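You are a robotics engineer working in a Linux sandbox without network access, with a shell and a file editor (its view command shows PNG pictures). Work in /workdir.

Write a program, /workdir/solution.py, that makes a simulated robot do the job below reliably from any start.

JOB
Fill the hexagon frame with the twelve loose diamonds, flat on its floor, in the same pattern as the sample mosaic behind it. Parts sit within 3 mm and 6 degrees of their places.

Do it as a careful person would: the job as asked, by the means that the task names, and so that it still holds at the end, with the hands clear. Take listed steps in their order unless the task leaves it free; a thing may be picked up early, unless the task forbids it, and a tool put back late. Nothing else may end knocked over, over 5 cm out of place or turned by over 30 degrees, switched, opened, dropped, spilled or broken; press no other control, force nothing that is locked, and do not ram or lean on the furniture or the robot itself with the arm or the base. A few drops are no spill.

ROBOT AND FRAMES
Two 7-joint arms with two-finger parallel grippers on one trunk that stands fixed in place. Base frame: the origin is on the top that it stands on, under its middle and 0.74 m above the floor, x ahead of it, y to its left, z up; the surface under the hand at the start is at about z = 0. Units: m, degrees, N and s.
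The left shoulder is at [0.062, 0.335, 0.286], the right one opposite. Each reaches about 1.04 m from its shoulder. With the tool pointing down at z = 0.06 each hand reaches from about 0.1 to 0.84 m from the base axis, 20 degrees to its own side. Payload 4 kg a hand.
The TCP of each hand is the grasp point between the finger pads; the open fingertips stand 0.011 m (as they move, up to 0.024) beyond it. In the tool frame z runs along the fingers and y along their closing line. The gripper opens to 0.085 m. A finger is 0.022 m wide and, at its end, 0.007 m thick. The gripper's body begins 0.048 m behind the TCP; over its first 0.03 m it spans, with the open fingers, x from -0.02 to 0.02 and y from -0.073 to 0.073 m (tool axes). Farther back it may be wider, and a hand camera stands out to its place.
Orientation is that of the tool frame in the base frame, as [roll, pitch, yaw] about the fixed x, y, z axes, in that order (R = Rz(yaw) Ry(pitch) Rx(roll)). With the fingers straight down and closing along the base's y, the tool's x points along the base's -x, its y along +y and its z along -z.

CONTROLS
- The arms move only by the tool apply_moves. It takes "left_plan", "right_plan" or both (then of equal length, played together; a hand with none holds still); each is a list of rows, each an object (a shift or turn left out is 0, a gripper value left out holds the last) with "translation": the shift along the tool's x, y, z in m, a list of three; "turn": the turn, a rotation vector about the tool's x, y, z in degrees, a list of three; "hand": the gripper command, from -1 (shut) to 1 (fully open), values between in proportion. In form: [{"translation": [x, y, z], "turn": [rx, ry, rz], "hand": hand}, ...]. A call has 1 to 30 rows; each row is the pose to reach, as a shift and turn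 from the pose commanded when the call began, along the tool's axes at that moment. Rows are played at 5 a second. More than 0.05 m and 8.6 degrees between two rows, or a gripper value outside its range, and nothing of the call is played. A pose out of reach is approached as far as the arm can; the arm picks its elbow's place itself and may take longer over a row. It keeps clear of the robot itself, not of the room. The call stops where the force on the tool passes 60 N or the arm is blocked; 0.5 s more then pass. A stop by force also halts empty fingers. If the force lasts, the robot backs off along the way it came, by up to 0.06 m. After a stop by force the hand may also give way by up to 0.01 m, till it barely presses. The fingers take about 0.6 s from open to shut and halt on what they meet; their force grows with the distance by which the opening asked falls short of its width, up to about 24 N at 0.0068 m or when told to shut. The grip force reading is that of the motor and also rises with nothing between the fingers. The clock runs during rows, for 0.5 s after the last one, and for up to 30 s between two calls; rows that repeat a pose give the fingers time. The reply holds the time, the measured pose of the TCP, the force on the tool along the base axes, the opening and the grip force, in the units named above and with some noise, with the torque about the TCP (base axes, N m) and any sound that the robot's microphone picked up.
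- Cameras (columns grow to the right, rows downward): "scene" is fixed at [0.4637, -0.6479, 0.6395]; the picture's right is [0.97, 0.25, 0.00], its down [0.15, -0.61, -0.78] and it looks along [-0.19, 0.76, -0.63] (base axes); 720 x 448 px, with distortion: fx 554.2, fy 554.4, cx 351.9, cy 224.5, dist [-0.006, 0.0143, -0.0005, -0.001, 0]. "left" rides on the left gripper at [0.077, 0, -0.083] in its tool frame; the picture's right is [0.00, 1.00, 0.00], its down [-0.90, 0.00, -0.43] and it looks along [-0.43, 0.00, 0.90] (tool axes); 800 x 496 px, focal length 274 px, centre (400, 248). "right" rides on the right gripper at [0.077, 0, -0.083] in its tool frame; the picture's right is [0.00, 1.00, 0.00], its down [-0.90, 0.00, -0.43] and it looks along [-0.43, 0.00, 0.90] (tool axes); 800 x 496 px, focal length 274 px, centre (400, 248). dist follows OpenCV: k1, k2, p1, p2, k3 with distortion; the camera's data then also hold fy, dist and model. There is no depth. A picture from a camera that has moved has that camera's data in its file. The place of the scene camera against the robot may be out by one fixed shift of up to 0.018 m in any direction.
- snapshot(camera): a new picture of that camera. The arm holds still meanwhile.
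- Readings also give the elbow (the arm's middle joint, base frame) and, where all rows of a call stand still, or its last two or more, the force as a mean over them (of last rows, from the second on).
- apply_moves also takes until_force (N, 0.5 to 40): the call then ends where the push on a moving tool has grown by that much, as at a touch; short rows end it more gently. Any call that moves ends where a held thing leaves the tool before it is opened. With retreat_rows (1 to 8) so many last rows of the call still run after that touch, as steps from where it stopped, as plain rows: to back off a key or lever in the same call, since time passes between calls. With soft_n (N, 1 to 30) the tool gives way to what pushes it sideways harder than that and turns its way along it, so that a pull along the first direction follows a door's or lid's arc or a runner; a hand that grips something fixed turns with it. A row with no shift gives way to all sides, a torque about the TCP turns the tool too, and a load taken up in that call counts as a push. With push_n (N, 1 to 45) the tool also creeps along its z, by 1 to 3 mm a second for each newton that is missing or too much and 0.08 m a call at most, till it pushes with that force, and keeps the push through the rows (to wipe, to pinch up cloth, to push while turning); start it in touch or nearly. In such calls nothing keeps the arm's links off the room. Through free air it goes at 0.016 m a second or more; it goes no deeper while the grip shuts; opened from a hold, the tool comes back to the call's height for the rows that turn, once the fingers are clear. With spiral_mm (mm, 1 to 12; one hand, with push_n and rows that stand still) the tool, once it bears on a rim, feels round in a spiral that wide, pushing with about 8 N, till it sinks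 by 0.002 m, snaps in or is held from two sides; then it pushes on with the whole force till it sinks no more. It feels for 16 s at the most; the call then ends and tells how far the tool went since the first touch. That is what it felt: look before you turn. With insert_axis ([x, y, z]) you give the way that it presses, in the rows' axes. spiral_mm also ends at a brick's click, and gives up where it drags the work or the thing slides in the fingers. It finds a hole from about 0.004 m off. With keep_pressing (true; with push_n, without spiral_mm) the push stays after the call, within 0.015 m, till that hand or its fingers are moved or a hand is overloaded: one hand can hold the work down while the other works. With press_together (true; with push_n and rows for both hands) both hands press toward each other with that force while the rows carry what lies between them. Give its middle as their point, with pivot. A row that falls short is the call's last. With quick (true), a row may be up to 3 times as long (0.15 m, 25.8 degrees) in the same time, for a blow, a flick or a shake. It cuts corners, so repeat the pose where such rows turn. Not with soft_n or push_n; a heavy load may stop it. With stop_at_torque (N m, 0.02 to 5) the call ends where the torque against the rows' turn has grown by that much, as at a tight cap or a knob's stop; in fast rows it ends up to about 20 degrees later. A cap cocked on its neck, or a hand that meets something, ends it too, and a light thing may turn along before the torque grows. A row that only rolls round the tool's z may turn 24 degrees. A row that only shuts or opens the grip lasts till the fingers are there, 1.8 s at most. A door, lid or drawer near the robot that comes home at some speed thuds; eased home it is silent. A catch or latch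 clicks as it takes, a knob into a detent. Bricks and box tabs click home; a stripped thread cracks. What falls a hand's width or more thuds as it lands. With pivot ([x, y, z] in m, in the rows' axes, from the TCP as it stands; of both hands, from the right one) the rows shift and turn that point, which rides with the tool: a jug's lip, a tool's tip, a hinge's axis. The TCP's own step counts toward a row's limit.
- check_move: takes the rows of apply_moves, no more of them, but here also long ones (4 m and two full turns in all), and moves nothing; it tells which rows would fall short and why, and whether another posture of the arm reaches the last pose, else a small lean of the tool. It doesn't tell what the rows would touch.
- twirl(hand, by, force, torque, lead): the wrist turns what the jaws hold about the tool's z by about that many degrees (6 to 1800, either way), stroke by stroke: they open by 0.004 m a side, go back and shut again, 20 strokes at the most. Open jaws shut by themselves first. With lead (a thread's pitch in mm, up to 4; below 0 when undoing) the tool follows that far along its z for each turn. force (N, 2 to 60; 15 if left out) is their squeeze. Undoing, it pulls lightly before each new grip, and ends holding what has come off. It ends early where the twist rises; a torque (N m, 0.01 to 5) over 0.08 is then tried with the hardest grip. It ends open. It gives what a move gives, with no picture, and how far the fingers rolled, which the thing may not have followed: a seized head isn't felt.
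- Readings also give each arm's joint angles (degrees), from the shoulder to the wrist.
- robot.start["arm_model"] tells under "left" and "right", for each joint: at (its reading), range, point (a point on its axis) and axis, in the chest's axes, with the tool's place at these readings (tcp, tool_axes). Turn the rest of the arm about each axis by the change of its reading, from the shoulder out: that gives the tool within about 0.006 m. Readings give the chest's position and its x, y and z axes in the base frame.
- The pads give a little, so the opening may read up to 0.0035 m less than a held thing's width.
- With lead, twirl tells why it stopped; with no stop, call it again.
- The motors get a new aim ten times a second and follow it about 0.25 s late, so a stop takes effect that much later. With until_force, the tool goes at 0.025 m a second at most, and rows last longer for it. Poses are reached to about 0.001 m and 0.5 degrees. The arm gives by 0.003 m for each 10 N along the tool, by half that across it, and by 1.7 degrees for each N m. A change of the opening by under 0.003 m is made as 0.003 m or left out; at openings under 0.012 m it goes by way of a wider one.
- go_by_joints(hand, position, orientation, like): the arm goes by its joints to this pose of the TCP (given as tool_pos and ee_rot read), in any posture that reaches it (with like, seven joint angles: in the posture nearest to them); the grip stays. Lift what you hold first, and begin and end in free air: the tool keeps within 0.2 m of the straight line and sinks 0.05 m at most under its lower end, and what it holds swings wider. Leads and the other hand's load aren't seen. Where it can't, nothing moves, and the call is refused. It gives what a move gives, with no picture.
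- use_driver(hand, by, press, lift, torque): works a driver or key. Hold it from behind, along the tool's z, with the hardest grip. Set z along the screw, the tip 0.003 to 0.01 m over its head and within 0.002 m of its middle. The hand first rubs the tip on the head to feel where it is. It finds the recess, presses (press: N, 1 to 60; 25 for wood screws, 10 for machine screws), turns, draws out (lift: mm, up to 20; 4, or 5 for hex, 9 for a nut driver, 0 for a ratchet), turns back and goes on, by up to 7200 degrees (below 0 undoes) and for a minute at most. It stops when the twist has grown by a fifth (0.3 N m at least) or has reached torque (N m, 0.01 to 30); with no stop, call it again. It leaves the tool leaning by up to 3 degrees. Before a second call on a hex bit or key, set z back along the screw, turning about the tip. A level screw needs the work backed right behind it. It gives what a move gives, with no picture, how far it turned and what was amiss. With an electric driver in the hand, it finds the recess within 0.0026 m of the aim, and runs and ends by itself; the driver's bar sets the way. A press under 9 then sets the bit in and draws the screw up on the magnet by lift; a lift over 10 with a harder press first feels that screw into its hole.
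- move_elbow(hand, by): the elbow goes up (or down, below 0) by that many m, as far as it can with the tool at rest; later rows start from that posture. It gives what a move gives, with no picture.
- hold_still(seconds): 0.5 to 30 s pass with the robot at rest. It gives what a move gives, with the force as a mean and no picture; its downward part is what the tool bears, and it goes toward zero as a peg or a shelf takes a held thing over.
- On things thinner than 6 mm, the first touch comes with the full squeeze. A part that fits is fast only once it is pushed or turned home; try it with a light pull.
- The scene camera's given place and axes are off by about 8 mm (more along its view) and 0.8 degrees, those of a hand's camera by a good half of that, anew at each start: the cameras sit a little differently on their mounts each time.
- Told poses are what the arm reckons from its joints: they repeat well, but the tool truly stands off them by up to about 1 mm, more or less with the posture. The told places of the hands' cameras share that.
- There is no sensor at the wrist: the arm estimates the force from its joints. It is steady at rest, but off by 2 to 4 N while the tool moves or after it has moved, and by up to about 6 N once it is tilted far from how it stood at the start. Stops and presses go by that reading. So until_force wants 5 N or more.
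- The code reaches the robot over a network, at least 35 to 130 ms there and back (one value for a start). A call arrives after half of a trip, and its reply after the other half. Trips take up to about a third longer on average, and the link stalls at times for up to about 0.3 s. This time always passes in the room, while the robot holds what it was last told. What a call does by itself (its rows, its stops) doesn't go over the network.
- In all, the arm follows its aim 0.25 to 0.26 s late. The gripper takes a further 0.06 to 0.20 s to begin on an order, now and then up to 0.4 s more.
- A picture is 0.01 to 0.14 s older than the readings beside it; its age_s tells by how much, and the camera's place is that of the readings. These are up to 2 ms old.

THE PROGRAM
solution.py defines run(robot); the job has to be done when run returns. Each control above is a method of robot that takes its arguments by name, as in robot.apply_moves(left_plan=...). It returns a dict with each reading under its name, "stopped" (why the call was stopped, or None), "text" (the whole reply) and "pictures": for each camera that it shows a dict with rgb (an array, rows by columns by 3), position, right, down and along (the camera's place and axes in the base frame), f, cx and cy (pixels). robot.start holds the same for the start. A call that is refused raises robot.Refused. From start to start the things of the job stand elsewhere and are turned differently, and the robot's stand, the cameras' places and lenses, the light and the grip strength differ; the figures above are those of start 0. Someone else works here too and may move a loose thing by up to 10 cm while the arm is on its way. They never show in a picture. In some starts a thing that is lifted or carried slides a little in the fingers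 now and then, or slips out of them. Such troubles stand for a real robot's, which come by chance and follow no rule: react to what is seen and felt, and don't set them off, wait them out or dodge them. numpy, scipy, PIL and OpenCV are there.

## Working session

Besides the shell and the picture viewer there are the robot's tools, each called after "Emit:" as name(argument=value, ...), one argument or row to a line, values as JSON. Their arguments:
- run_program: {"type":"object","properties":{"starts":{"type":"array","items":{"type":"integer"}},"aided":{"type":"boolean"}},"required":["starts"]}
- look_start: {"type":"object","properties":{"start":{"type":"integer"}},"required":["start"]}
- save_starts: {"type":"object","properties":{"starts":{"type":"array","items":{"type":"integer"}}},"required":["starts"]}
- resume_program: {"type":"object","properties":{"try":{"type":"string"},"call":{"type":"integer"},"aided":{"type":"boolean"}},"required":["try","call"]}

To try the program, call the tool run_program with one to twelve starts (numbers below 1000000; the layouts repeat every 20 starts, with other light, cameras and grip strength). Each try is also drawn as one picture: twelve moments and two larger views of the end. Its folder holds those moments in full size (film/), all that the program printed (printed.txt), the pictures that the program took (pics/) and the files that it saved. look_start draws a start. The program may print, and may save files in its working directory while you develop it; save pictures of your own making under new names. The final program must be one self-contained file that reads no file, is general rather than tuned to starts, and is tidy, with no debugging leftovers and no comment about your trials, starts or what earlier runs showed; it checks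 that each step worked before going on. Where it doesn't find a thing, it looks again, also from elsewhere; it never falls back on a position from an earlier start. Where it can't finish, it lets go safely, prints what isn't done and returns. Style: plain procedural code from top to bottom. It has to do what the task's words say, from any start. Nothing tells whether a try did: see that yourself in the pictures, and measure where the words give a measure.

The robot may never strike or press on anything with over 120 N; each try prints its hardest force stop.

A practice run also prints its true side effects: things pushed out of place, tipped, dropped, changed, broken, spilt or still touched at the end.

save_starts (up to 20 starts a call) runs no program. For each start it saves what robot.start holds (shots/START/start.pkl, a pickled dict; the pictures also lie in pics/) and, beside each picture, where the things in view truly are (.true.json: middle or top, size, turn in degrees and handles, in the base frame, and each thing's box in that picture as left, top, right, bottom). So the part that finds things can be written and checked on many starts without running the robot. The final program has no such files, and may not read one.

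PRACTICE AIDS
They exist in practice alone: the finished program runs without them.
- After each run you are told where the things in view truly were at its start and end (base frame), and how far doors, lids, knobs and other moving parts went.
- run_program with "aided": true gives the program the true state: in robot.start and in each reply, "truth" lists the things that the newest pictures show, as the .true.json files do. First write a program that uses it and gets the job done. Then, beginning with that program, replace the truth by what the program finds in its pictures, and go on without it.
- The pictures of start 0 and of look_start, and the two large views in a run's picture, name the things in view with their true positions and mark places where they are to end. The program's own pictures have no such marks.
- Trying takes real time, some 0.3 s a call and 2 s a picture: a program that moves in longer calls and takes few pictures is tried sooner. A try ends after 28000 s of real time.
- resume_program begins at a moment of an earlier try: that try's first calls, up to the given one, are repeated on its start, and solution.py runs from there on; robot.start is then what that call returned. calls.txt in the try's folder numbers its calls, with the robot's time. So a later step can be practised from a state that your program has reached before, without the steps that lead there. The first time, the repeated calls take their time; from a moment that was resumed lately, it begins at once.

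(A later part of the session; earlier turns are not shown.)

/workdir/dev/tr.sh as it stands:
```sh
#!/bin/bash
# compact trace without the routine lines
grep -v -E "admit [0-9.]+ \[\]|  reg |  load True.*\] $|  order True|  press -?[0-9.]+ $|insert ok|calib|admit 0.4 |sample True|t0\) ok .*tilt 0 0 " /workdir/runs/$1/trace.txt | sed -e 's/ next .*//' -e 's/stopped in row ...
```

```bash
cd /workdir; cp dev/final_v1.py solution.py; dev/tr.sh 018_start127 165 | grep -v -E "elbow|425.73" | sed -n '1,200p' | awk '/FAILED/&&!f{f=1; for(i=NR-6;i<NR;i++) print a[i]} {a[NR]=$0} f' | head -62
```

```text
[94s #15] DROPPED beige [296.73 -32.2   98.93]
[110s #19]   admit 0.6 ['beige(271.6,-34.3,18.0 y3 t0)0.67']
[110s #19] stock [292.35 -28.82  79.69] missing [] open 12 cpu 7
[135s #22] set_down 0.0288 [ 345.8 -141.3   32.6] [  0.34  34.31   0.03 274.41  -0.05   0.09] [ 38.  34.   6. 126. -10.  21. -83.]
[150s #26]   admit 0.6 ['beige(345.4,-142.1,8.0 y150 t0)0.81']
[150s #26] stock [ 345.56 -141.34    7.85] missing [] open 12 cpu 7
[186s #31] pick right beige(199.8,167.6,8.0 y66 t0) FAILED ['be0.02/0.3'] gap 0.0473 0.0469 tilt 0 0 resid 0 roll 158 90
[200s #35]   admit 0.6 ['beige(259.9,217.9,8.0 y64 t0)0.73']
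[200s #35] stock [199.77 167.56   8.  ] missing [] open 11 cpu 7
[222s #37] DROPPED beige [265.96  65.18  89.97]
[240s #41]   admit 0.6 ['beige(254.7,98.8,15.1 y-9 t90)0.67']
[240s #41] stock [266.36  64.29  69.31] missing [] open 11 cpu 7
[262s #43] DROPPED beige [173.69  34.35  96.68]
[278s #47]   admit 0.6 ['beige(182.2,50.6,14.5 y-102 t90)0.77']
[278s #47] stock [177.72  33.85  76.52] missing [] open 11 cpu 6
[303s #47] bring_in left
[355s #59] pick left beige(181.6,52.2,14.5 y-102 t90) ok ['be0.68/1.4', 'be0.81/0.5'] gap 0.0288 0.0409 tilt 41 45 resid 15 roll 243 271
[364s #60] set_down 0.0288 [293.65 198.08  32.7 ] [  0.27 -30.58   0.03 270.76  38.87 -22.28] [  94.   54.   35.  127.   14.   34. -138.]
[380s #64]   admit 0.45 ['beige(300.1,218.2,8.0 y91 t0)0.51']
[380s #64] stock [304.8  218.33  17.3 ] missing [] open 10 cpu 45
[424s #66] DROPPED beige [333.05  43.71 100.7 ]
[441s #70]   admit 0.6 ['beige(321.1,21.4,24.5 y139 t90)0.63']
[441s #70] stock [332.93  39.53  79.7 ] missing [] open 10 cpu 7
[459s #72] pick left beige(319.1,20.1,24.5 y133 t90) ok ['be0.68/1.7', 'be0.80/0.7'] gap 0.0291 0.0409 tilt 52 30 resid 15 roll 259 270
[464s #73]   load True [ 0.54 -0.14  0.38] [ 0.07 -5.19 -0.37] SLID
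[467s #73] set_down 0.0291 [294.26 198.98  35.3 ] [  0.27 -30.36   0.04 270.    30.46 -17.64] [  95.   50.   46.  132.   -5.   26. -112.]
[483s #77]   admit 0.45 ['beige(303.0,219.3,8.0 y28 t0)0.51']
[483s #77] stock [305.09 217.89  14.83] missing [] open 10 cpu 39
[546s #82] pick left beige(255.1,97.9,15.1 y-9 t90) FAILED ['be0.29/1.5'] gap 0.0344 0.034 tilt 1 0 resid 90 roll 221 216
[560s #86]   admit 0.45 ['beige(255.2,99.1,15.1 y-9 t90)0.55']
[560s #86] stock [255.13  97.93  15.15] missing [] open 9 cpu 78
[593s #87] pick left beige(255.5,98.7,15.1 y-7 t90) FAILED ['be0.24/0.5'] gap 0.0339 0.034 tilt 1 0 resid 90 roll 44 59
[605s #91]   admit 0.45 ['beige(255.2,99.2,15.1 y-9 t90)0.51']
[605s #91] stock [255.49  98.66  15.15] missing [] open 9 cpu 76
[644s #92] pick left beige(255.5,99.2,15.1 y-9 t90) FAILED ['be0.37/0.3'] gap 0.0344 0.034 tilt 15 0 resid 90 roll 222 216
[657s #96]   admit 0.45 ['beige(255.2,99.2,15.1 y-9 t90)0.52']
[657s #96] stock [255.52  99.24  15.15] missing [] open 9 cpu 77
[699s #98] pick left beige(255.8,99.1,15.1 y-9 t90) ok ['be0.49/0.5', 'be0.65/0.4'] gap 0.016 0.034 tilt 15 15 resid 90 roll 221 234
[709s #99] set_down 0.016 [207.51 138.17  43.1 ] [  0.24 -53.53   0.04 233.72  -0.15  15.  ] [ 47.  31.   9. 135. -30.  30. -12.]
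[726s #103]   admit 0.6 ['beige(204.7,138.0,14.5 y1 t90)0.66']
[726s #103] stock [206.01 138.22  15.03] missing [] open 9 cpu 6
[742s #105] pick left beige(205.5,138.0,14.5 y1 t90) ok ['be0.51/1.1', 'be0.51/0.7'] gap 0.0288 0.0409 tilt 41 45 resid 15 roll 150 252
[747s #106]   load True [-2.25 -0.17  2.66] [ 0.02 -0.41 -0.03] SLID
[751s #106] set_down 0.0288 [229.39 191.37  28.7 ] [  0.22 -40.63   0.03 250.39 -22.32  38.73] [ 27.  53.  31. 125. -48.  66.  16.]
[768s #110]   admit 0.6 ['beige(206.6,182.3,8.0 y56 t0)0.82']
[768s #110] stock [205.98 178.1   14.57] missing [] open 9 cpu 5
[794s #110] bring_in right
[860s #120] DROPPED gold [415.33 -64.83 103.85]
[877s #124]   admit 0.6 ['gold(350.8,-152.5,12.5 y104 t0)0.78']
[877s #124] stock [411.81 -70.04  79.76] missing [] open 7 cpu 6
[1054s #148] bring_in left
[1058s #148]   short left [ 114.72 -212.14  106.37] at [ 120.83 -209.46  219.2 ] None [1.2, 0.8, 0.9] 0.0473 [ 57  47 -57  71  39  81  91]
[1087s #152]   order False be0.67/0.4 be0.35/0.6 be0.40/1.0 go0.83/0.2 go0.83/0.8 go0.81/0.1 go0.81/0.1 bl0.73/0.3 bl0.84/0.8 bl0.63/0.3 bl0.74/0.9
[1102s #156]   admit 0.45 ['beige(240.7,-28.0,18.0 y121 t0)0.53', 'beige(300.6,-27.7,18.0 y120 t0)0.53', 'beige(301.4,-27.5,34.0 y121 t0)0.47']
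[1102s #156] stock [240.65  24.32  29.12] missing [] open 1 cpu 66
[1147s #158] pick left beige(302.6,-27.5,34.0 y118 t0) FAILED ['be0.46/1.0', 'be0.49/0.5'] gap 0.0473 0.0469 tilt 0 0 resid 0 roll 204 209
[1160s #162]   admit 0.45 ['beige(330.4,24.5,18.0 y120 t0)0.56', 'beige(240.4,-27.7,18.0 y121 t0)0.51', 'beige(300.0,-27.1,34.0 y121 t0)0.45']
[1160s #162] stock [302.61 -27.49  34.  ] missing [] open 1 cpu 71
[1201s #164] pick left beige(301.5,-28.1,34.0 y119 t0) FAILED ['be0.49/0.1', 'be0.70/1.7'] gap 0.0473 0.0469 tilt 0 0 resid 0 roll 25 59
[1213s #168]   admit 0.45 ['beige(240.1,-27.0,18.0 y-60 t0)0.47']
[1213s #168]   admit 0.35 ['beige(301.1,-27.7,34.0 y120 t0)0.41']
[1213s #168] stock [301.54 -28.05  34.  ] missing [] open 1 cpu 63
```

```bash
cd /workdir; ls; wc -l solution.py src/*.py; cmp solution.py dev/final_v1.py && echo same; ls runs | tail -30
```

```text
build.sh
dev
pics
runs
shots
solution.py
src
start0
  1454 solution.py
   210 src/a_head.py
   229 src/b_vision.py
   188 src/c_find.py
   214 src/d_move.py
   217 src/e_stock.py
   290 src/f_handle.py
   106 src/g_main.py
  2908 total
same
015_start19
015_start8
016_start100
016_start101
016_start102
016_start103
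016_start104
016_start105
016_start106
016_start107
016_start108
016_start109
017_start110
017_start111
017_start112
017_start113
017_start114
017_start115
017_start116
017_start117
017_start118
017_start119
018_start120
018_start121
018_start122
018_start123
018_start124
018_start126
018_start127
018_start130
```

```bash
cd /workdir; cat src/a_head.py src/b_vision.py src/c_find.py
```

```text
"""Fill the hexagon frame with the twelve diamonds, in the pattern of the sample mosaic.

The robot finds the frame, reads the pattern off the sample and sets the diamonds in one by one,
the lowest first. Each is pressed home and looked at; one that was moved, slid or fell is found
again and redone. Things are found by matching their known outlines to the edges in the hand
cameras' pictures. Poses are 4 x 4 matrices in the base frame (m, degrees).
"""
from functools import lru_cache
from itertools import islice

import cv2
import numpy as np
from scipy.linalg import block_diag
from scipy.spatial import ConvexHull
from scipy.spatial.transform import Rotation

SIDE = {'right': -1, 'left': 1}
HEIGHT = {'beige': 0.016, 'gold': 0.025, 'black': 0.034}
WIDTH = 0.0289          # a diamond across its flats
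BEVEL = 0.0013          # the chamfer round its top and its bottom
PITCH = 0.0297          # a diamond with its share of the play
FLOOR = 0.010           # the frame's floor over the table
RIM = 0.016             # the frame's upper edges over the table
INNER, OUTER = 0.060, 0.072     # the frame's walls from its middle
SLOPE, RAISED = 35, 0.0677      # how the sample's frame leans and how high it rests on its stand
BINS = 12               # edge directions told apart in a picture

# What is known at the moment: the robot's last reply, its aims, the things found.
world = {}


# ---------------------------------------------------------------- poses and solids

def pose(shift=(0, 0, 0), turn=(0, 0, 0)):
    matrix = np.eye(4)
    matrix[:3, :3] = Rotation.from_rotvec(turn, degrees=True).as_matrix()
    matrix[:3, 3] = shift
    return matrix


def spin(yaw):
    return pose(turn=(0, 0, yaw))


def heading(matrix):
    return np.degrees(np.arctan2(matrix[1, 0], matrix[0, 0]))


def change(start, end):
    """Shift and turn, in the axes of start, that lead from start to end."""
    step = np.linalg.inv(start) @ end
    return step[:3, 3], Rotation.from_matrix(step[:3, :3]).as_rotvec(degrees=True)


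def carried(matrix, points):
    return np.asarray(points) @ matrix[:3, :3].T + matrix[:3, 3]


def length(vectors):
    return np.linalg.norm(vectors, axis=-1)


def grid(*axes):
    return np.stack(np.meshgrid(*axes, indexing='ij'), -1).reshape(-1, len(axes))


def square(middle, reach, step):
    offsets = np.arange(-reach, reach + step / 2, step)
    return grid(offsets, offsets) + middle[:2]


def polygon(apothem, count=6):
    angles = (np.arange(count) + 0.5) * 2 * np.pi / count
    return np.c_[np.cos(angles), np.sin(angles)] * apothem / np.cos(np.pi / count)


def ring(outline, z):
    return np.c_[outline, np.full(len(outline), z)]


def solid(corners):
    """A convex solid as its corners and the planes of its faces."""
    return {'corners': corners, 'planes': np.unique(ConvexHull(corners).equations.round(7), axis=0)}


def prism(outline, bottom, top):
    return solid(np.r_[ring(outline, bottom), ring(outline, top)])


def scatter(corner_sets):
    """Points on all lines between the corners of each set."""
    points = [a + (b - a) * share for corners in corner_sets for a, b in [corners[np.array(np.triu_indices(len(corners), 1))]]
              for share in np.linspace(0, 1, 7)]
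    return np.unique(np.concatenate(points).round(4), axis=0)


def sides(outline):
    """Each side of an anticlockwise outline as its two ends and its outward normal."""
    points = ring(outline, 0)
    for a, b in zip(points, np.roll(points, -1, 0)):
        yield a, b, np.cross(b - a, (0, 0, 1)) / length(b - a)


def stretches(a, b, face, other, cuts, inset=(0, 0, 0)):
    """Short stretches of the edge from a to b, where two faces meet. If it is chamfered,
    inset leads across the chamfer to the first face."""
    return [(a + (b - a) * s, a + (b - a) * t, face, other, inset) for s, t in cuts]


def diamond_shape(height):
    up = np.array([0, 0, 1.0])
    outline = np.array([(1, 0), (0, 3 ** -0.5), (-1, 0), (0, -3 ** -0.5)]) * WIDTH
    top, bottom = up * (height / 2 - BEVEL), -up * (height / 2 - BEVEL)
    thirds, halves = [(0.1, 0.37), (0.37, 0.63), (0.63, 0.9)], [(0.1, 0.5), (0.5, 0.9)]
    walls = list(sides(outline))
    edges, lines = [], []
    for k, (a, b, out) in enumerate(walls):
        edges += stretches(a + top, b + top, up, out, thirds, (up - out) * BEVEL)
        edges += stretches(a + bottom, b + bottom, -up, out, thirds, (-up - out) * BEVEL)
        edges += stretches(a + bottom, a + top, walls[k - 1][2], out, halves)
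        lines += [(a + top, b + top, up, out), (a + bottom, b + bottom, -up, out),
                  (a + bottom, a + top, walls[k - 1][2], out)]
    body = prism(outline, -height / 2, height / 2)
    return {'solids': [body], 'edges': np.array(edges), 'lines': np.array(lines), 'points': scatter([body['corners']]),
            'faces': np.r_[ring(outline / 2, height / 2), ring(outline / 2, -height / 2),
                           [a + (b - a) * share for a, b, _ in walls for share in (0.3, 0.7)]]}


def frame_shape():
    """The hexagon frame between the cleats of its round plate; the origin is on the table."""
    up = np.array([0, 0, 1.0])
    solids = [prism(polygon(0.094, 12), 0, 0.004), prism(polygon(OUTER - 0.001), 0, FLOOR)]
    edges, lines = [], []
    sixths = [(s, s + 0.15) for s in np.linspace(0.05, 0.8, 6)]
    for (a, b, out), (c, d, _) in zip(sides(polygon(OUTER)), sides(polygon(INNER))):
        solids.append(prism(np.array([a, b, d, c])[:, :2], 0.004, RIM))
        cleat = np.array([a + (b - a) * share + out * depth for share in (0.27, 0.73) for depth in (0.001, 0.013)])
        solids.append(prism(cleat[:, :2], 0.004, 0.011))
        edges += stretches(a + up * RIM, b + up * RIM, up, out, sixths, (up - out) * 0.001)
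        edges += stretches(c + up * RIM, d + up * RIM, up, -out, sixths, (up + out) * 0.001)
        edges += stretches(a + up * 0.004, b + up * 0.004, -up, out, [(0.04, 0.2), (0.8, 0.96)])
        lines += [(a + up * RIM, b + up * RIM, up, out), (c + up * RIM, d + up * RIM, up, -out)]
    return {'solids': solids, 'edges': np.array(edges), 'lines': np.array(lines)}


def sample_shape():
    """The sample on its stand, in the axes of its leaning frame."""
    foot = carried(np.linalg.inv(LEAN), grid([-0.082, 0.06], [-0.058, 0.058], [0, 0.024]))
    bulk = np.r_[foot, ring(polygon(OUTER), 0.004), ring(polygon(OUTER), RIM), ring(polygon(INNER), 0.044)]
    return {'solids': [], 'bulk': solid(bulk), 'lines': FRAME['lines'][::2],
            'edges': FRAME['edges'].reshape(6, -1, 5, 3)[:, :6].reshape(-1, 5, 3)}


def fingertip(gap):
    """How far the fingertips stand beyond the TCP at this opening."""
    return np.sqrt(0.057 ** 2 - (gap / 2 - 0.006) ** 2) - 0.033


@lru_cache(64)
def gripper_shape(gap):
    """Fingers, links and palm in the tool frame, and points all over them, the wrist and the camera."""
    tip, half = fingertip(gap), gap / 2
    solids = [solid(grid([-0.035, 0.035], [-0.04, 0.04], [-0.078, -0.06]))]
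    for side in (-1, 1):
        for depth, profile in (
                (0.011, [(half, tip), (half + 0.007, tip), (half + 0.013, tip - 0.038), (half, tip - 0.038)]),
                (0.018, [(half, tip - 0.04), (half + 0.014, tip - 0.037), (half + 0.031, tip - 0.051),
                         (0.07, -0.068), (0.066, -0.08), (0.006, -0.08)])):
            solids.append(solid(np.array([(x, y * side, z) for x in (-depth, depth) for y, z in profile])))
    blocks = [grid([0.06, 0.098], [-0.02, 0.02], [-0.12, -0.068]), grid([-0.065, 0.045], [-0.042, 0.042], [-0.2, -0.07])]
    return {'solids': solids, 'points': scatter([part['corners'] for part in solids] + blocks)}


def thing(shape, where, **more):
    return dict(shape, pose=where, **more)


DIAMOND = {colour: diamond_shape(height) for colour, height in HEIGHT.items()}
FRAME = frame_shape()
LEAN = pose((0, 0, RAISED), (0, -SLOPE, 0))
SAMPLE = sample_shape()


def first_hit(things, origins, ends, margin=0.0):
    """How far along each ray (0 at its origin, 1 at its end) it first meets a thing."""
    nearest = np.full(len(ends), np.inf)
    for item in things:
        back = np.linalg.inv(item['pose'])
        start, end = carried(back, origins), carried(back, ends)
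        for part in item['solids']:
            normals, offsets = part['planes'][:, :3], part['planes'][:, 3]
            rate = (end - start) @ normals.T + 1e-12
            cross = (margin - offsets - start @ normals.T) / rate
            enter = np.where(rate < 0, cross, 0).max(1)
            leave = np.where(rate > 0, cross, np.inf).min(1)
            nearest = np.minimum(nearest, np.where(enter < leave, enter, np.inf))
    return nearest


def clearance(things, points):
    """The least distance of the points from the things and the table; below 0 inside."""
    least = points[:, 2].min()
    for item in things:
        local = carried(np.linalg.inv(item['pose']), points)
        local = local[length(local) < 0.03 + max(length(part['corners']).max() for part in item['solids'])]
        for part in item['solids'] if len(local) else ():
            least = min(least, (local @ part['planes'][:, :3].T + part['planes'][:, 3]).max(1).min())
    return least


# ---------------------------------------------------------------- pictures

def make_view(picture, hand, tool, gap):
    """A picture with the pose of the tool that took it."""
    rgb = picture['rgb']
    lens = np.array([[picture['f'], 0, picture['cx'] - 0.5],
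                     [0, picture.get('fy', picture['f']), picture['cy'] - 0.5], [0, 0, 1]])
    if picture.get('dist') is not None:
        rgb = cv2.undistort(rgb, lens, np.array(picture['dist'], float))
    if hand not in world['mount']:
        axes = Rotation.from_matrix(np.c_[picture['right'], picture['down'], picture['along']])
        told = np.linalg.inv(tool) @ pose(picture['position'], axes.as_rotvec(degrees=True))
        table = np.median(rgb[:len(rgb) // 2].reshape(-1, 3), 0)
        world['mount'][hand] = {'pose': told, 'told': told, 'cast': table / table.mean()}
    tone = cv2.GaussianBlur(np.sqrt(rgb.astype(np.float32) + 8) * 20, (0, 0), 0.7)
    return {'rgb': rgb, 'tone': tone, 'lens': lens, 'pose': tool, 'told': tool,
            'mount': world['mount'][hand], 'gripper': gripper_shape(gap)}


def camera(view):
    return view['pose'] @ view['mount']['pose']


def project(view, points):
    """Pixels and depths of points."""
    seen = carried(np.linalg.inv(camera(view)), points) @ view['lens'].T
    depth = np.maximum(seen[..., 2], 1e-3)
    return seen[..., :2] / depth[..., None], depth


def sample(image, pixels):
    flat = pixels.reshape(len(pixels), -1, 2).astype(np.float32)
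    values = cv2.remap(image, flat, None, cv2.INTER_LINEAR, borderMode=cv2.BORDER_REPLICATE)
    return values.reshape(*pixels.shape[:-1], 3)


def in_sight(view, points, things):
    """Which points are in the picture and hidden neither by a thing nor by the gripper."""
    pixels, _ = project(view, points)
    eye = camera(view)[None, :3, 3]
    inside = ((pixels > 6) & (pixels < np.array(view['rgb'].shape[1::-1]) - 7)).all(1)
    return (inside & (first_hit(things, eye, points, -0.0003) > 0.985)
            & (first_hit([thing(view['gripper'], view['pose'])], eye, points, 0.0005) > 1))


def edge_distances(view):
    """For each direction, and last for all together, how many quarter pixels each pixel
    lies from a sharp edge; 255 at the border and behind the gripper."""
    if 'distances' not in view:
        slopes = []
        for blur in (0.7, 3):
            smooth = cv2.GaussianBlur(view['tone'], (0, 0), blur)
            slopes.append([cv2.Sobel(smooth, -1, k, 1 - k) / 8 for k in (1, 0)])
        (dx, dy), (wide_x, wide_y) = slopes
        strength, wide = np.sqrt((dx * dx + dy * dy).mean(2)), np.sqrt((wide_x ** 2 + wide_y ** 2).mean(2))
        grain = max(np.median(np.sqrt(((dx - wide_x) ** 2 + (dy - wide_y) ** 2).mean(2))), 0.3)
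        edges = cv2.Canny((dx * 50).astype(np.int16), (dy * 50).astype(np.int16), 160 * grain, 280 * grain,
                          L2gradient=True) > 0
        edges &= strength > 1.25 * wide
        cos, sin = (cv2.GaussianBlur(m.sum(2), (0, 0), 1.2) for m in (dy * dy - dx * dx, -2 * dx * dy))
        direction = np.arctan2(sin, cos) * BINS / (2 * np.pi)
        hidden = np.ones(edges.shape, np.uint8)
        hidden[3:-3, 3:-3] = 0
        for part in view['gripper']['solids']:
            corners = project(view, carried(view['pose'], part['corners']))[0].clip(-5000, 5000)
            cv2.fillConvexPoly(hidden, cv2.convexHull(corners.astype(np.int32)), 1)
        hidden = cv2.dilate(hidden, np.ones((7, 7), np.uint8)) > 0
        masks = [abs((direction - k + BINS / 2) % BINS - BINS / 2) < 1.1 for k in range(BINS)] + [True]
        maps = [cv2.distanceTransform((~(edges & mask & ~hidden)).astype(np.uint8), cv2.DIST_L2, 3) for mask in masks]
        view['distances'] = np.where(hidden, 255, np.minimum(np.array(maps) * 4, 254)).astype(np.uint8)
    return view['distances']


def edge_offsets(view, pixels, depth, direction):
    """The distance (m) to the nearest edge of that direction, and whether the pixel is in view."""
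    maps = edge_distances(view)
    rows, columns = maps.shape[1:]
    value = maps[direction, pixels[..., 1].clip(0, rows - 1).astype(int), pixels[..., 0].clip(0, columns - 1).astype(int)]
    return value * depth / (4 * view['lens'][0, 0]), value < 255


def outline_match(views, lines, places, slack):
    """How well the lines, moved to each of the places, lie on edges in the views (0 to 1)."""
    total, count = np.zeros((2, len(places), len(lines)), np.float32)
    marks = lines[:, :1] + np.array([0.17, 0.5, 0.83])[:, None] * (lines[:, 1:2] - lines[:, :1])
    for view in views:
        near = np.flatnonzero(edge_offsets(view, *project(view, places + marks.mean((0, 1))), BINS)[1])
        back = view['lens'] @ np.linalg.inv(camera(view))[:3]
        seen = (places[near] @ back[:, :3].T + back[:, 3]).astype(np.float32)[:, None, None]
        seen = seen + (marks @ back[:, :3].T).astype(np.float32)
        depth = np.maximum(seen[..., 2], 1e-3)
        pixels = seen[..., :2] / depth[..., None] + 0.5
        run = pixels[:, :, 2] - pixels[:, :, 0]
        direction = np.rint(np.arctan2(run[..., 1], run[..., 0]) * (BINS / np.pi)).astype(int) % BINS
        offset, shown = edge_offsets(view, pixels, depth, direction[..., None])
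        eye = camera(view)[:3, 3] - places[near]
        shown &= np.any([eye @ lines[:, k].T > (lines[:, 0] * lines[:, k]).sum(1) for k in (2, 3)], 0)[..., None]
        total[near] += (np.maximum(1 - (offset / slack) ** 2, 0) * shown).sum(2)
        count[near] += shown.sum(2)
    return total.sum(1) / (count.sum(1) + len(lines))


def search(views, shape, turns, spots, slack, rest=None, keep=4):
    """The poses in which the shape's upper edges match the views best. Each of the turns is
    tried at each of the spots (x, y), raised by rest(turn) if that is given."""
< truncated lines 316-351 >
...all = np.einsum('nkj,nj->kn', edges[:, 2:4], ray) / length(ray)
    chamfer = face * length(np.cross(inset, edges[:, 2])) + wall * length(np.cross(inset, edges[:, 3])) > 0
    pixels, depth = project(view, ends)
    run = pixels[:, 1] - pixels[:, 0]
    crease = (face > 0) & (wall > 0)
    usable = (np.maximum(face, wall) > 0) & ~(crease & (np.minimum(face, wall) < 0.1)) & (length(run) > 2.5)
    usable &= in_sight(view, ends.reshape(-1, 3), things).reshape(-1, 2).all(1)
    if not usable.any():
        return None
    weights = np.c_[chamfer | (wall > 0), (chamfer | (face > 0)) * np.where(chamfer & ~crease, 0.5, 1)][usable]
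    ends, run, scale = ends[usable], run[usable], view['lens'][0, 0] / depth[usable].mean(1)
    normal = run[:, ::-1] * (-1, 1) / length(run)[:, None]
    window = np.maximum(reach * scale, 1.2)[:, None]
    steps = np.arange(-2 * int(window.max() + 2), 2 * int(window.max() + 2) + 1) / 2
    slopes = []
    for line in (ends, ends + inset[usable, None]):
        along = project(view, line[:, :1] + np.linspace(0, 1, 9)[:, None] * (line[:, 1:] - line[:, :1]))[0]
        profile = sample(view['tone'], along[:, None] + steps[:, None, None] * normal[:, None, None]).mean(2)
        slopes.append(length(profile[:, 2:] - profile[:, :-2]) / 3 ** 0.5)
    slope = (np.einsum('nk,kns->ns', weights, np.sqrt(np.array(slopes) + 0.5)) / weights.sum(1)[:, None]) ** 2 - 0.5
    before, here, after, steps = slope[:, :-2], slope[:, 1:-1], slope[:, 2:], steps[2:-2]
    peaks = (here >= before) & (here > after) & (abs(steps) <= window + 0.5)
    pick = np.arange(len(ends)), (peaks * here * np.exp(-(steps / window) ** 2)).argmax(1)
    offset = steps[pick[1]] + 0.25 * ((before - after) / (before - 2 * here + after - 1e-6))[pick].clip(-2, 2)
    sharp = np.maximum(here[pick] - 0.6 * np.median(slope, 1), 0) * peaks[pick]
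    return {'local': carried(np.linalg.inv(item['pose']), ends.mean(1)), 'normal': normal, 'crease': crease[usable],
            'pixel': project(view, ends.mean(1))[0] + offset[:, None] * normal, 'offset': offset, 'scale': scale,
            'trust': sharp ** 2 / (sharp ** 2 + 2.0 ** 2),
            'spread': np.hypot(0.35, np.where(chamfer, 0.0003, 0.00015)[usable] * scale)}


def leeway(shifts, turns, axes=np.eye(3)):
    """How stiffly a pose is held that may be off by these shifts along and turns about the axes
    (given in its own frame)."""
    both = block_diag(axes, axes)
    return both @ np.diag(np.r_[np.ones(3) * shifts, np.ones(3) * np.radians(turns)] ** -2.0) @ both.T


def fit(views, items, free, reaches, others=()):
    """Adjusts poses till the items' edges lie on those in the views. Each entry of free is an
    item, a view or a camera mount, the pose that it is expected in, and how far it may depart
    from that (see leeway)."""
    stiffness = block_diag(*[allowed for _, _, allowed in free])
    for reach in reaches:
        found = [(view, item, measure_edges(view, item, [*items, *others], reach)) for view in views for item in items]
        for sweep in range(3):
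            departure = [change(expected, entry['pose']) for entry, expected, _ in free]
            matrix = stiffness
            vector = -matrix @ np.concatenate([np.r_[shift, np.radians(turn)] for shift, turn in departure])
            for view, item, marks in found:
                if marks is None:
                    continue
                points = carried(item['pose'], marks['local'])
                pixels, depth = project(view, points)
                miss = ((marks['pixel'] - pixels) * marks['normal']).sum(1)
                pull = np.c_[marks['normal'], -(marks['normal'] * pixels).sum(1)] / depth[:, None]
                pull = pull @ view['lens'] @ camera(view)[:3, :3].T
                rows = np.zeros((len(miss), len(vector)))
                for k, (entry, _, _) in enumerate(free):
                    if entry is item or entry is view or entry is view['mount']:
                        axes = camera(view) if entry is view['mount'] else entry['pose']
                        local = pull @ axes[:3, :3] * (1 if entry is item else -1)
                        rows[:, 6 * k:6 * k + 6] = np.c_[local, np.cross(carried(np.linalg.inv(axes), points), local)]
                outlier = np.maximum(reach * marks['scale'] / 2 ** (sweep + 1), marks['spread'])
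                weight = marks['trust'] / marks['spread'] ** 2 / (1 + (miss / outlier) ** 2)
                matrix = matrix + rows.T @ (rows * weight[:, None])
                vector += rows.T @ (miss * weight)
            for (entry, _, _), step in zip(free, np.linalg.solve(matrix, vector).reshape(-1, 6)):
                entry['pose'] = entry['pose'] @ pose(step[:3], np.degrees(step[3:]))


def support(views, item, others=()):
    """The share of the item's visible edges that the views confirm."""
    total = count = 0
    for view in views:
        marks = measure_edges(view, item, [item, *others], 0.0015)
        if marks is not None:
            weight = np.where(marks['crease'], 0.4, 1)
            miss = marks['offset'] / np.hypot(0.8, 0.001 * marks['scale'])
            total += (weight * marks['trust'] * np.exp(-miss ** 2)).sum()
            count += weight.sum()
    return total / (count + 1)


def shades(view, points, things):
    """The colours, without the camera's cast, at those of the points that the view shows."""
    return ((sample(view['rgb'], project(view, points)[0]) + 1.0) / view['mount']['cast'])[in_sight(view, points, things)]


# ---------------------------------------------------------------- finding things in pictures

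VIEW_ERROR = leeway((0.0004, 0.0004, 0.0003), 0.08)     # of a told tool pose, among views of one arm
MOUNT_ERROR = leeway(0.006, 0.6)                        # of a told camera mount
UPRIGHT = [spin(yaw) for yaw in np.arange(0, 180, 7.5)]
LYING = [spin(yaw) @ pose(turn=(90, 0, 0)) @ spin(30) for yaw in np.arange(0, 360, 7.5)]
FLIP = pose(turn=(180, 0, 0))


def resting(item, shift, turn, rise=1e-5, tilt=1e-3):
    """The freedom of a thing that slides and turns on a level top."""
    return item, item['pose'], leeway((shift, shift, rise), (tilt, tilt, turn), item['pose'][:3, :3].T)


def find_frame(views):
    """The frame as it shows best in one of the views, or None."""
    spots = grid(np.arange(0.12, 0.56, 0.005), np.arange(-0.25, 0.3, 0.005))
    best, frame = 0.55, None
    for view in views:
        for where in search([view], FRAME, [spin(yaw) for yaw in range(-30, 30, 5)], spots, 0.005, keep=2):
            trial = thing(FRAME, where)
            fit([view], [trial], [resting(trial, 0.01, 5, 0.01, 0.5)], (0.005, 0.003, 0.002))
            share = support([view], trial)
            if share > best:
                best, frame = share, thing(FRAME, pose((*trial['pose'][:2, 3], 0), (0, 0, heading(trial['pose']))))
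    return frame


def fit_mount(views, frame, others):
    """Finds where the camera sits on its hand from views of the frame from all round.
    Gives the frame as this arm reckons it, or None if the views disagree."""
    frame, mount = dict(frame), views[0]['mount']
    turns = [pose((0, 0, z), (0, 0, heading(frame['pose']))) for z in np.arange(-0.018, 0.019, 0.003)]
    shown = []
    for view in views:
        for where in search([view], FRAME, turns, square(frame['pose'][:3, 3], 0.027, 0.003), 0.004, keep=1):
            view['pose'] = frame['pose'] @ np.linalg.inv(where) @ view['told']
            fit([view], [frame], [(view, view['pose'], leeway(0.005, 1))], (0.004, 0.002), others)
            if support([view], frame, others) > 0.5:
                shown.append(view)
    free = [(mount, mount['told'], MOUNT_ERROR), resting(frame, 0.02, 5)]
    fit(shown, [frame], free + [(view, view['told'], VIEW_ERROR) for view in shown], (0.003, 0.002, 0.001, 0.001), others)
    agree = [view for view in shown
             if support([view], frame, others) > 0.5 and length(change(view['told'], view['pose'])[0]) < 0.0015]
    for view in views:
        view.pop('distances', None)
        if not any(view is other for other in shown):
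            view['pose'] = view['told']
    return frame if len(agree) >= 5 else None


def find_sample(views, spots, yaws):
    """The sample at one of the spots, turned by one of the yaws, or None."""
    best, found = 0.35, None
    for where in search(views, SAMPLE, [spin(yaw) @ LEAN for yaw in yaws], spots, 0.005, keep=6):
        trial = thing(SAMPLE, where)
        fit(views, [trial], [resting(trial, 0.005, 3, 0.001, 0.5)], (0.005, 0.003, 0.002))
        share = support(views, trial)
        if share > best:
            best, found = share, trial
    return found


def tilings(cells, colours):
    """All ways to pair the triangular cells into diamonds of one colour each."""
    if not colours:
        yield []
        return
    first = min(colours)
    for other in colours:
        if other != first and colours[other] == colours[first] and length(cells[other] - cells[first]) < PITCH * 0.7:
            for rest in tilings(cells, {k: colours[k] for k in colours if k not in (first, other)}):
                yield [(first, other)] + rest


def read_pattern(view, model):
    """The sample's diamonds as colour and pose in its frame, or None if they are not clear."""
    knots = grid(range(-3, 3), range(-3, 3)) @ np.array([(0, 2), (3 ** 0.5, 1)]) / 3 ** 0.5
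    cells = np.r_[knots + (1 / 3, 3 ** -0.5), knots + (2 / 3, 2 * 3 ** -0.5)] * PITCH
    cells = cells[(cells @ polygon(1)[:, ::-1].T).max(1) < 2.2 * PITCH]
    patches = [shades(view, carried(model['pose'], ring(square(cell, 0.003, 0.001), FLOOR + HEIGHT['gold'])), [])
               for cell in cells]
    if min(len(patch) for patch in patches) == 0:
        return None
    red, green, blue = np.array([np.median(patch, 0) for patch in patches]).T
    by_yellow = np.argsort(blue / (red + green))
    by_light = by_yellow[8:][np.argsort((2 * red - blue)[by_yellow[8:]])]
    colours = dict(zip([*by_yellow[:8], *by_light], ['gold'] * 8 + ['black'] * 8 + ['beige'] * 8))
    best, pattern = 0.4, None
    for pairs in tilings(cells, colours):
        trial = []
        for a, b in pairs:
            run = cells[b] - cells[a]
            trial.append((colours[a], pose((*(cells[a] + cells[b]) / 2, FLOOR + HEIGHT[colours[a]] / 2),
                                           (0, 0, np.degrees(np.arctan2(run[1], run[0]))))))
        pieces = [thing(DIAMOND[colour], model['pose'] @ where) for colour, where in trial]
        share = np.mean([support([view], piece, pieces) for piece in pieces])
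        if share > best:
            best, pattern = share, trial
    return pattern


def colour_match(views, piece, others):
    """How well the piece's faces have its colour in the views (0 to 1)."""
    seen = np.concatenate([shades(view, carried(piece['pose'], piece['faces']), [piece, *others]) for view in views])
    if not len(seen):
        return 0.0
    yellow, light = 1 - seen[:, 2] / seen[:, 0], seen.mean(1)
    gold = yellow > np.where(light > 200, 0.28, 0.45)
    black = (yellow < 0.12) & (light < 215)
    beige = ~gold & ~black
    likeness = {'gold': gold + 0.4 * beige, 'black': black + 0.6 * (beige & (light < 110)), 'beige': beige}
    return likeness[piece['colour']].mean()


def confidence(views, piece, others):
    return support(views, piece, others) * (0.4 + 0.6 * colour_match(views, piece, others))


def track(views, piece, others):
    """Corrects the pose of a piece that may have slid a little, and tells how sure it then is."""
    moved = dict(piece)
    nudge(views, moved, ring(square(np.zeros(2), 0.005, 0.001), 0), grid([0], [0], np.arange(-7.5, 8, 2.5)), 0.002)
    for trial in (piece, moved):
        fit(views, [trial], [resting(trial, 0.001, 2)], (0.0015, 0.001), others)
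    if support(views, moved, others) > support(views, piece, others) + 30 * length((moved['pose'] - piece['pose'])[:2, 3]):
        piece['pose'] = moved['pose']
    return confidence(views, piece, others)


def busy_spots(views, spots, height, reach=0.018):
    """Which spots have edges near them in most of the views that show them."""
    votes = np.zeros(len(spots))
    for view in views:
        offset, shown = edge_offsets(view, *project(view, ring(spots, height)), BINS)
        votes += shown * np.where(offset < reach, 1, -1)
    return votes > 0


def standing_diamonds(views, colours, spots, others):
    """What may be diamonds of these colours, standing on the table at some of the spots."""
    spots = spots[first_hit(others, ring(spots, 0.3), ring(spots, 0.001)) > 1]
    trials = []
    for colour in colours:
        height = HEIGHT[colour]
        turns = [pose((0, 0, height / 2)) @ turn for turn in UPRIGHT]
        for where in search(views, DIAMOND[colour], turns, spots[busy_spots(views, spots, height)], 0.0045, keep=16):
            piece = thing(DIAMOND[colour], where, colour=colour)
            piece['share'] = track(views, piece, others)
            trials.append(piece)
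    return trials


def height_map(middle, things):
    """A function that gives the height of the things at points (x, y) near the middle."""
    spots = square(middle, 0.26, 0.002)
    drop = first_hit(things, ring(spots, 0.2), ring(spots, 0), -0.0015)
    heights = np.where(drop < 1, 0.2 * (1 - np.minimum(drop, 1)) + 0.0015, 0).reshape(261, 261)
    return lambda points: heights[tuple(np.rint((points - spots[0]) / 0.002).astype(int).clip(0, 260).T)].T


def fallen_diamonds(views, colours, middle, turns, beds, others):
    """What may be diamonds of these colours near the middle, turned in one of these ways and
    resting on the table or on the beds."""
    spots = square(middle, 0.2, 0.004)
    spots = spots[length(spots - middle[:2]) < 0.2]
    ground = height_map(middle, beds)
    spots = spots[busy_spots(views, spots, ground(spots) + 0.025)]
    trials = []
    for colour in colours:
        def rest(turn):
            points = carried(turn, DIAMOND[colour]['points'])
            points = points[points[:, 2] < 0.005]
            return (ground(spots[:, None] + points[:, :2]) - points[:, 2]).max(1)

        for where in search(views, DIAMOND[colour], turns, spots, 0.0045, rest, keep=12):
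            flat, tilted = (thing(DIAMOND[colour], where, colour=colour) for _ in range(2))
            flat['share'] = track(views, flat, others)
            for shift, turn, slack in ((0.003, 7, 0.004), (0.0015, 3.5, 0.003), (0.0008, 2, 0.002)):
                steps = grid(*[(-1, 0, 1)] * 3)
                nudge(views, tilted, grid(*[range(-2, 3)] * 3) * shift, steps * turn, slack)
            fit(views, [tilted], [(tilted, tilted['pose'], leeway(0.003, 6))], (0.002, 0.0015, 0.001), others)
            tilted['share'] = confidence(views, tilted, others) - 0.06
            slope = length(tilted['pose'][2, :3] - flat['pose'][2, :3])
            trials += [flat, tilted] if slope > 0.07 or abs(tilted['pose'] - flat['pose'])[2, 3] > 0.002 else [flat]
    return trials
```

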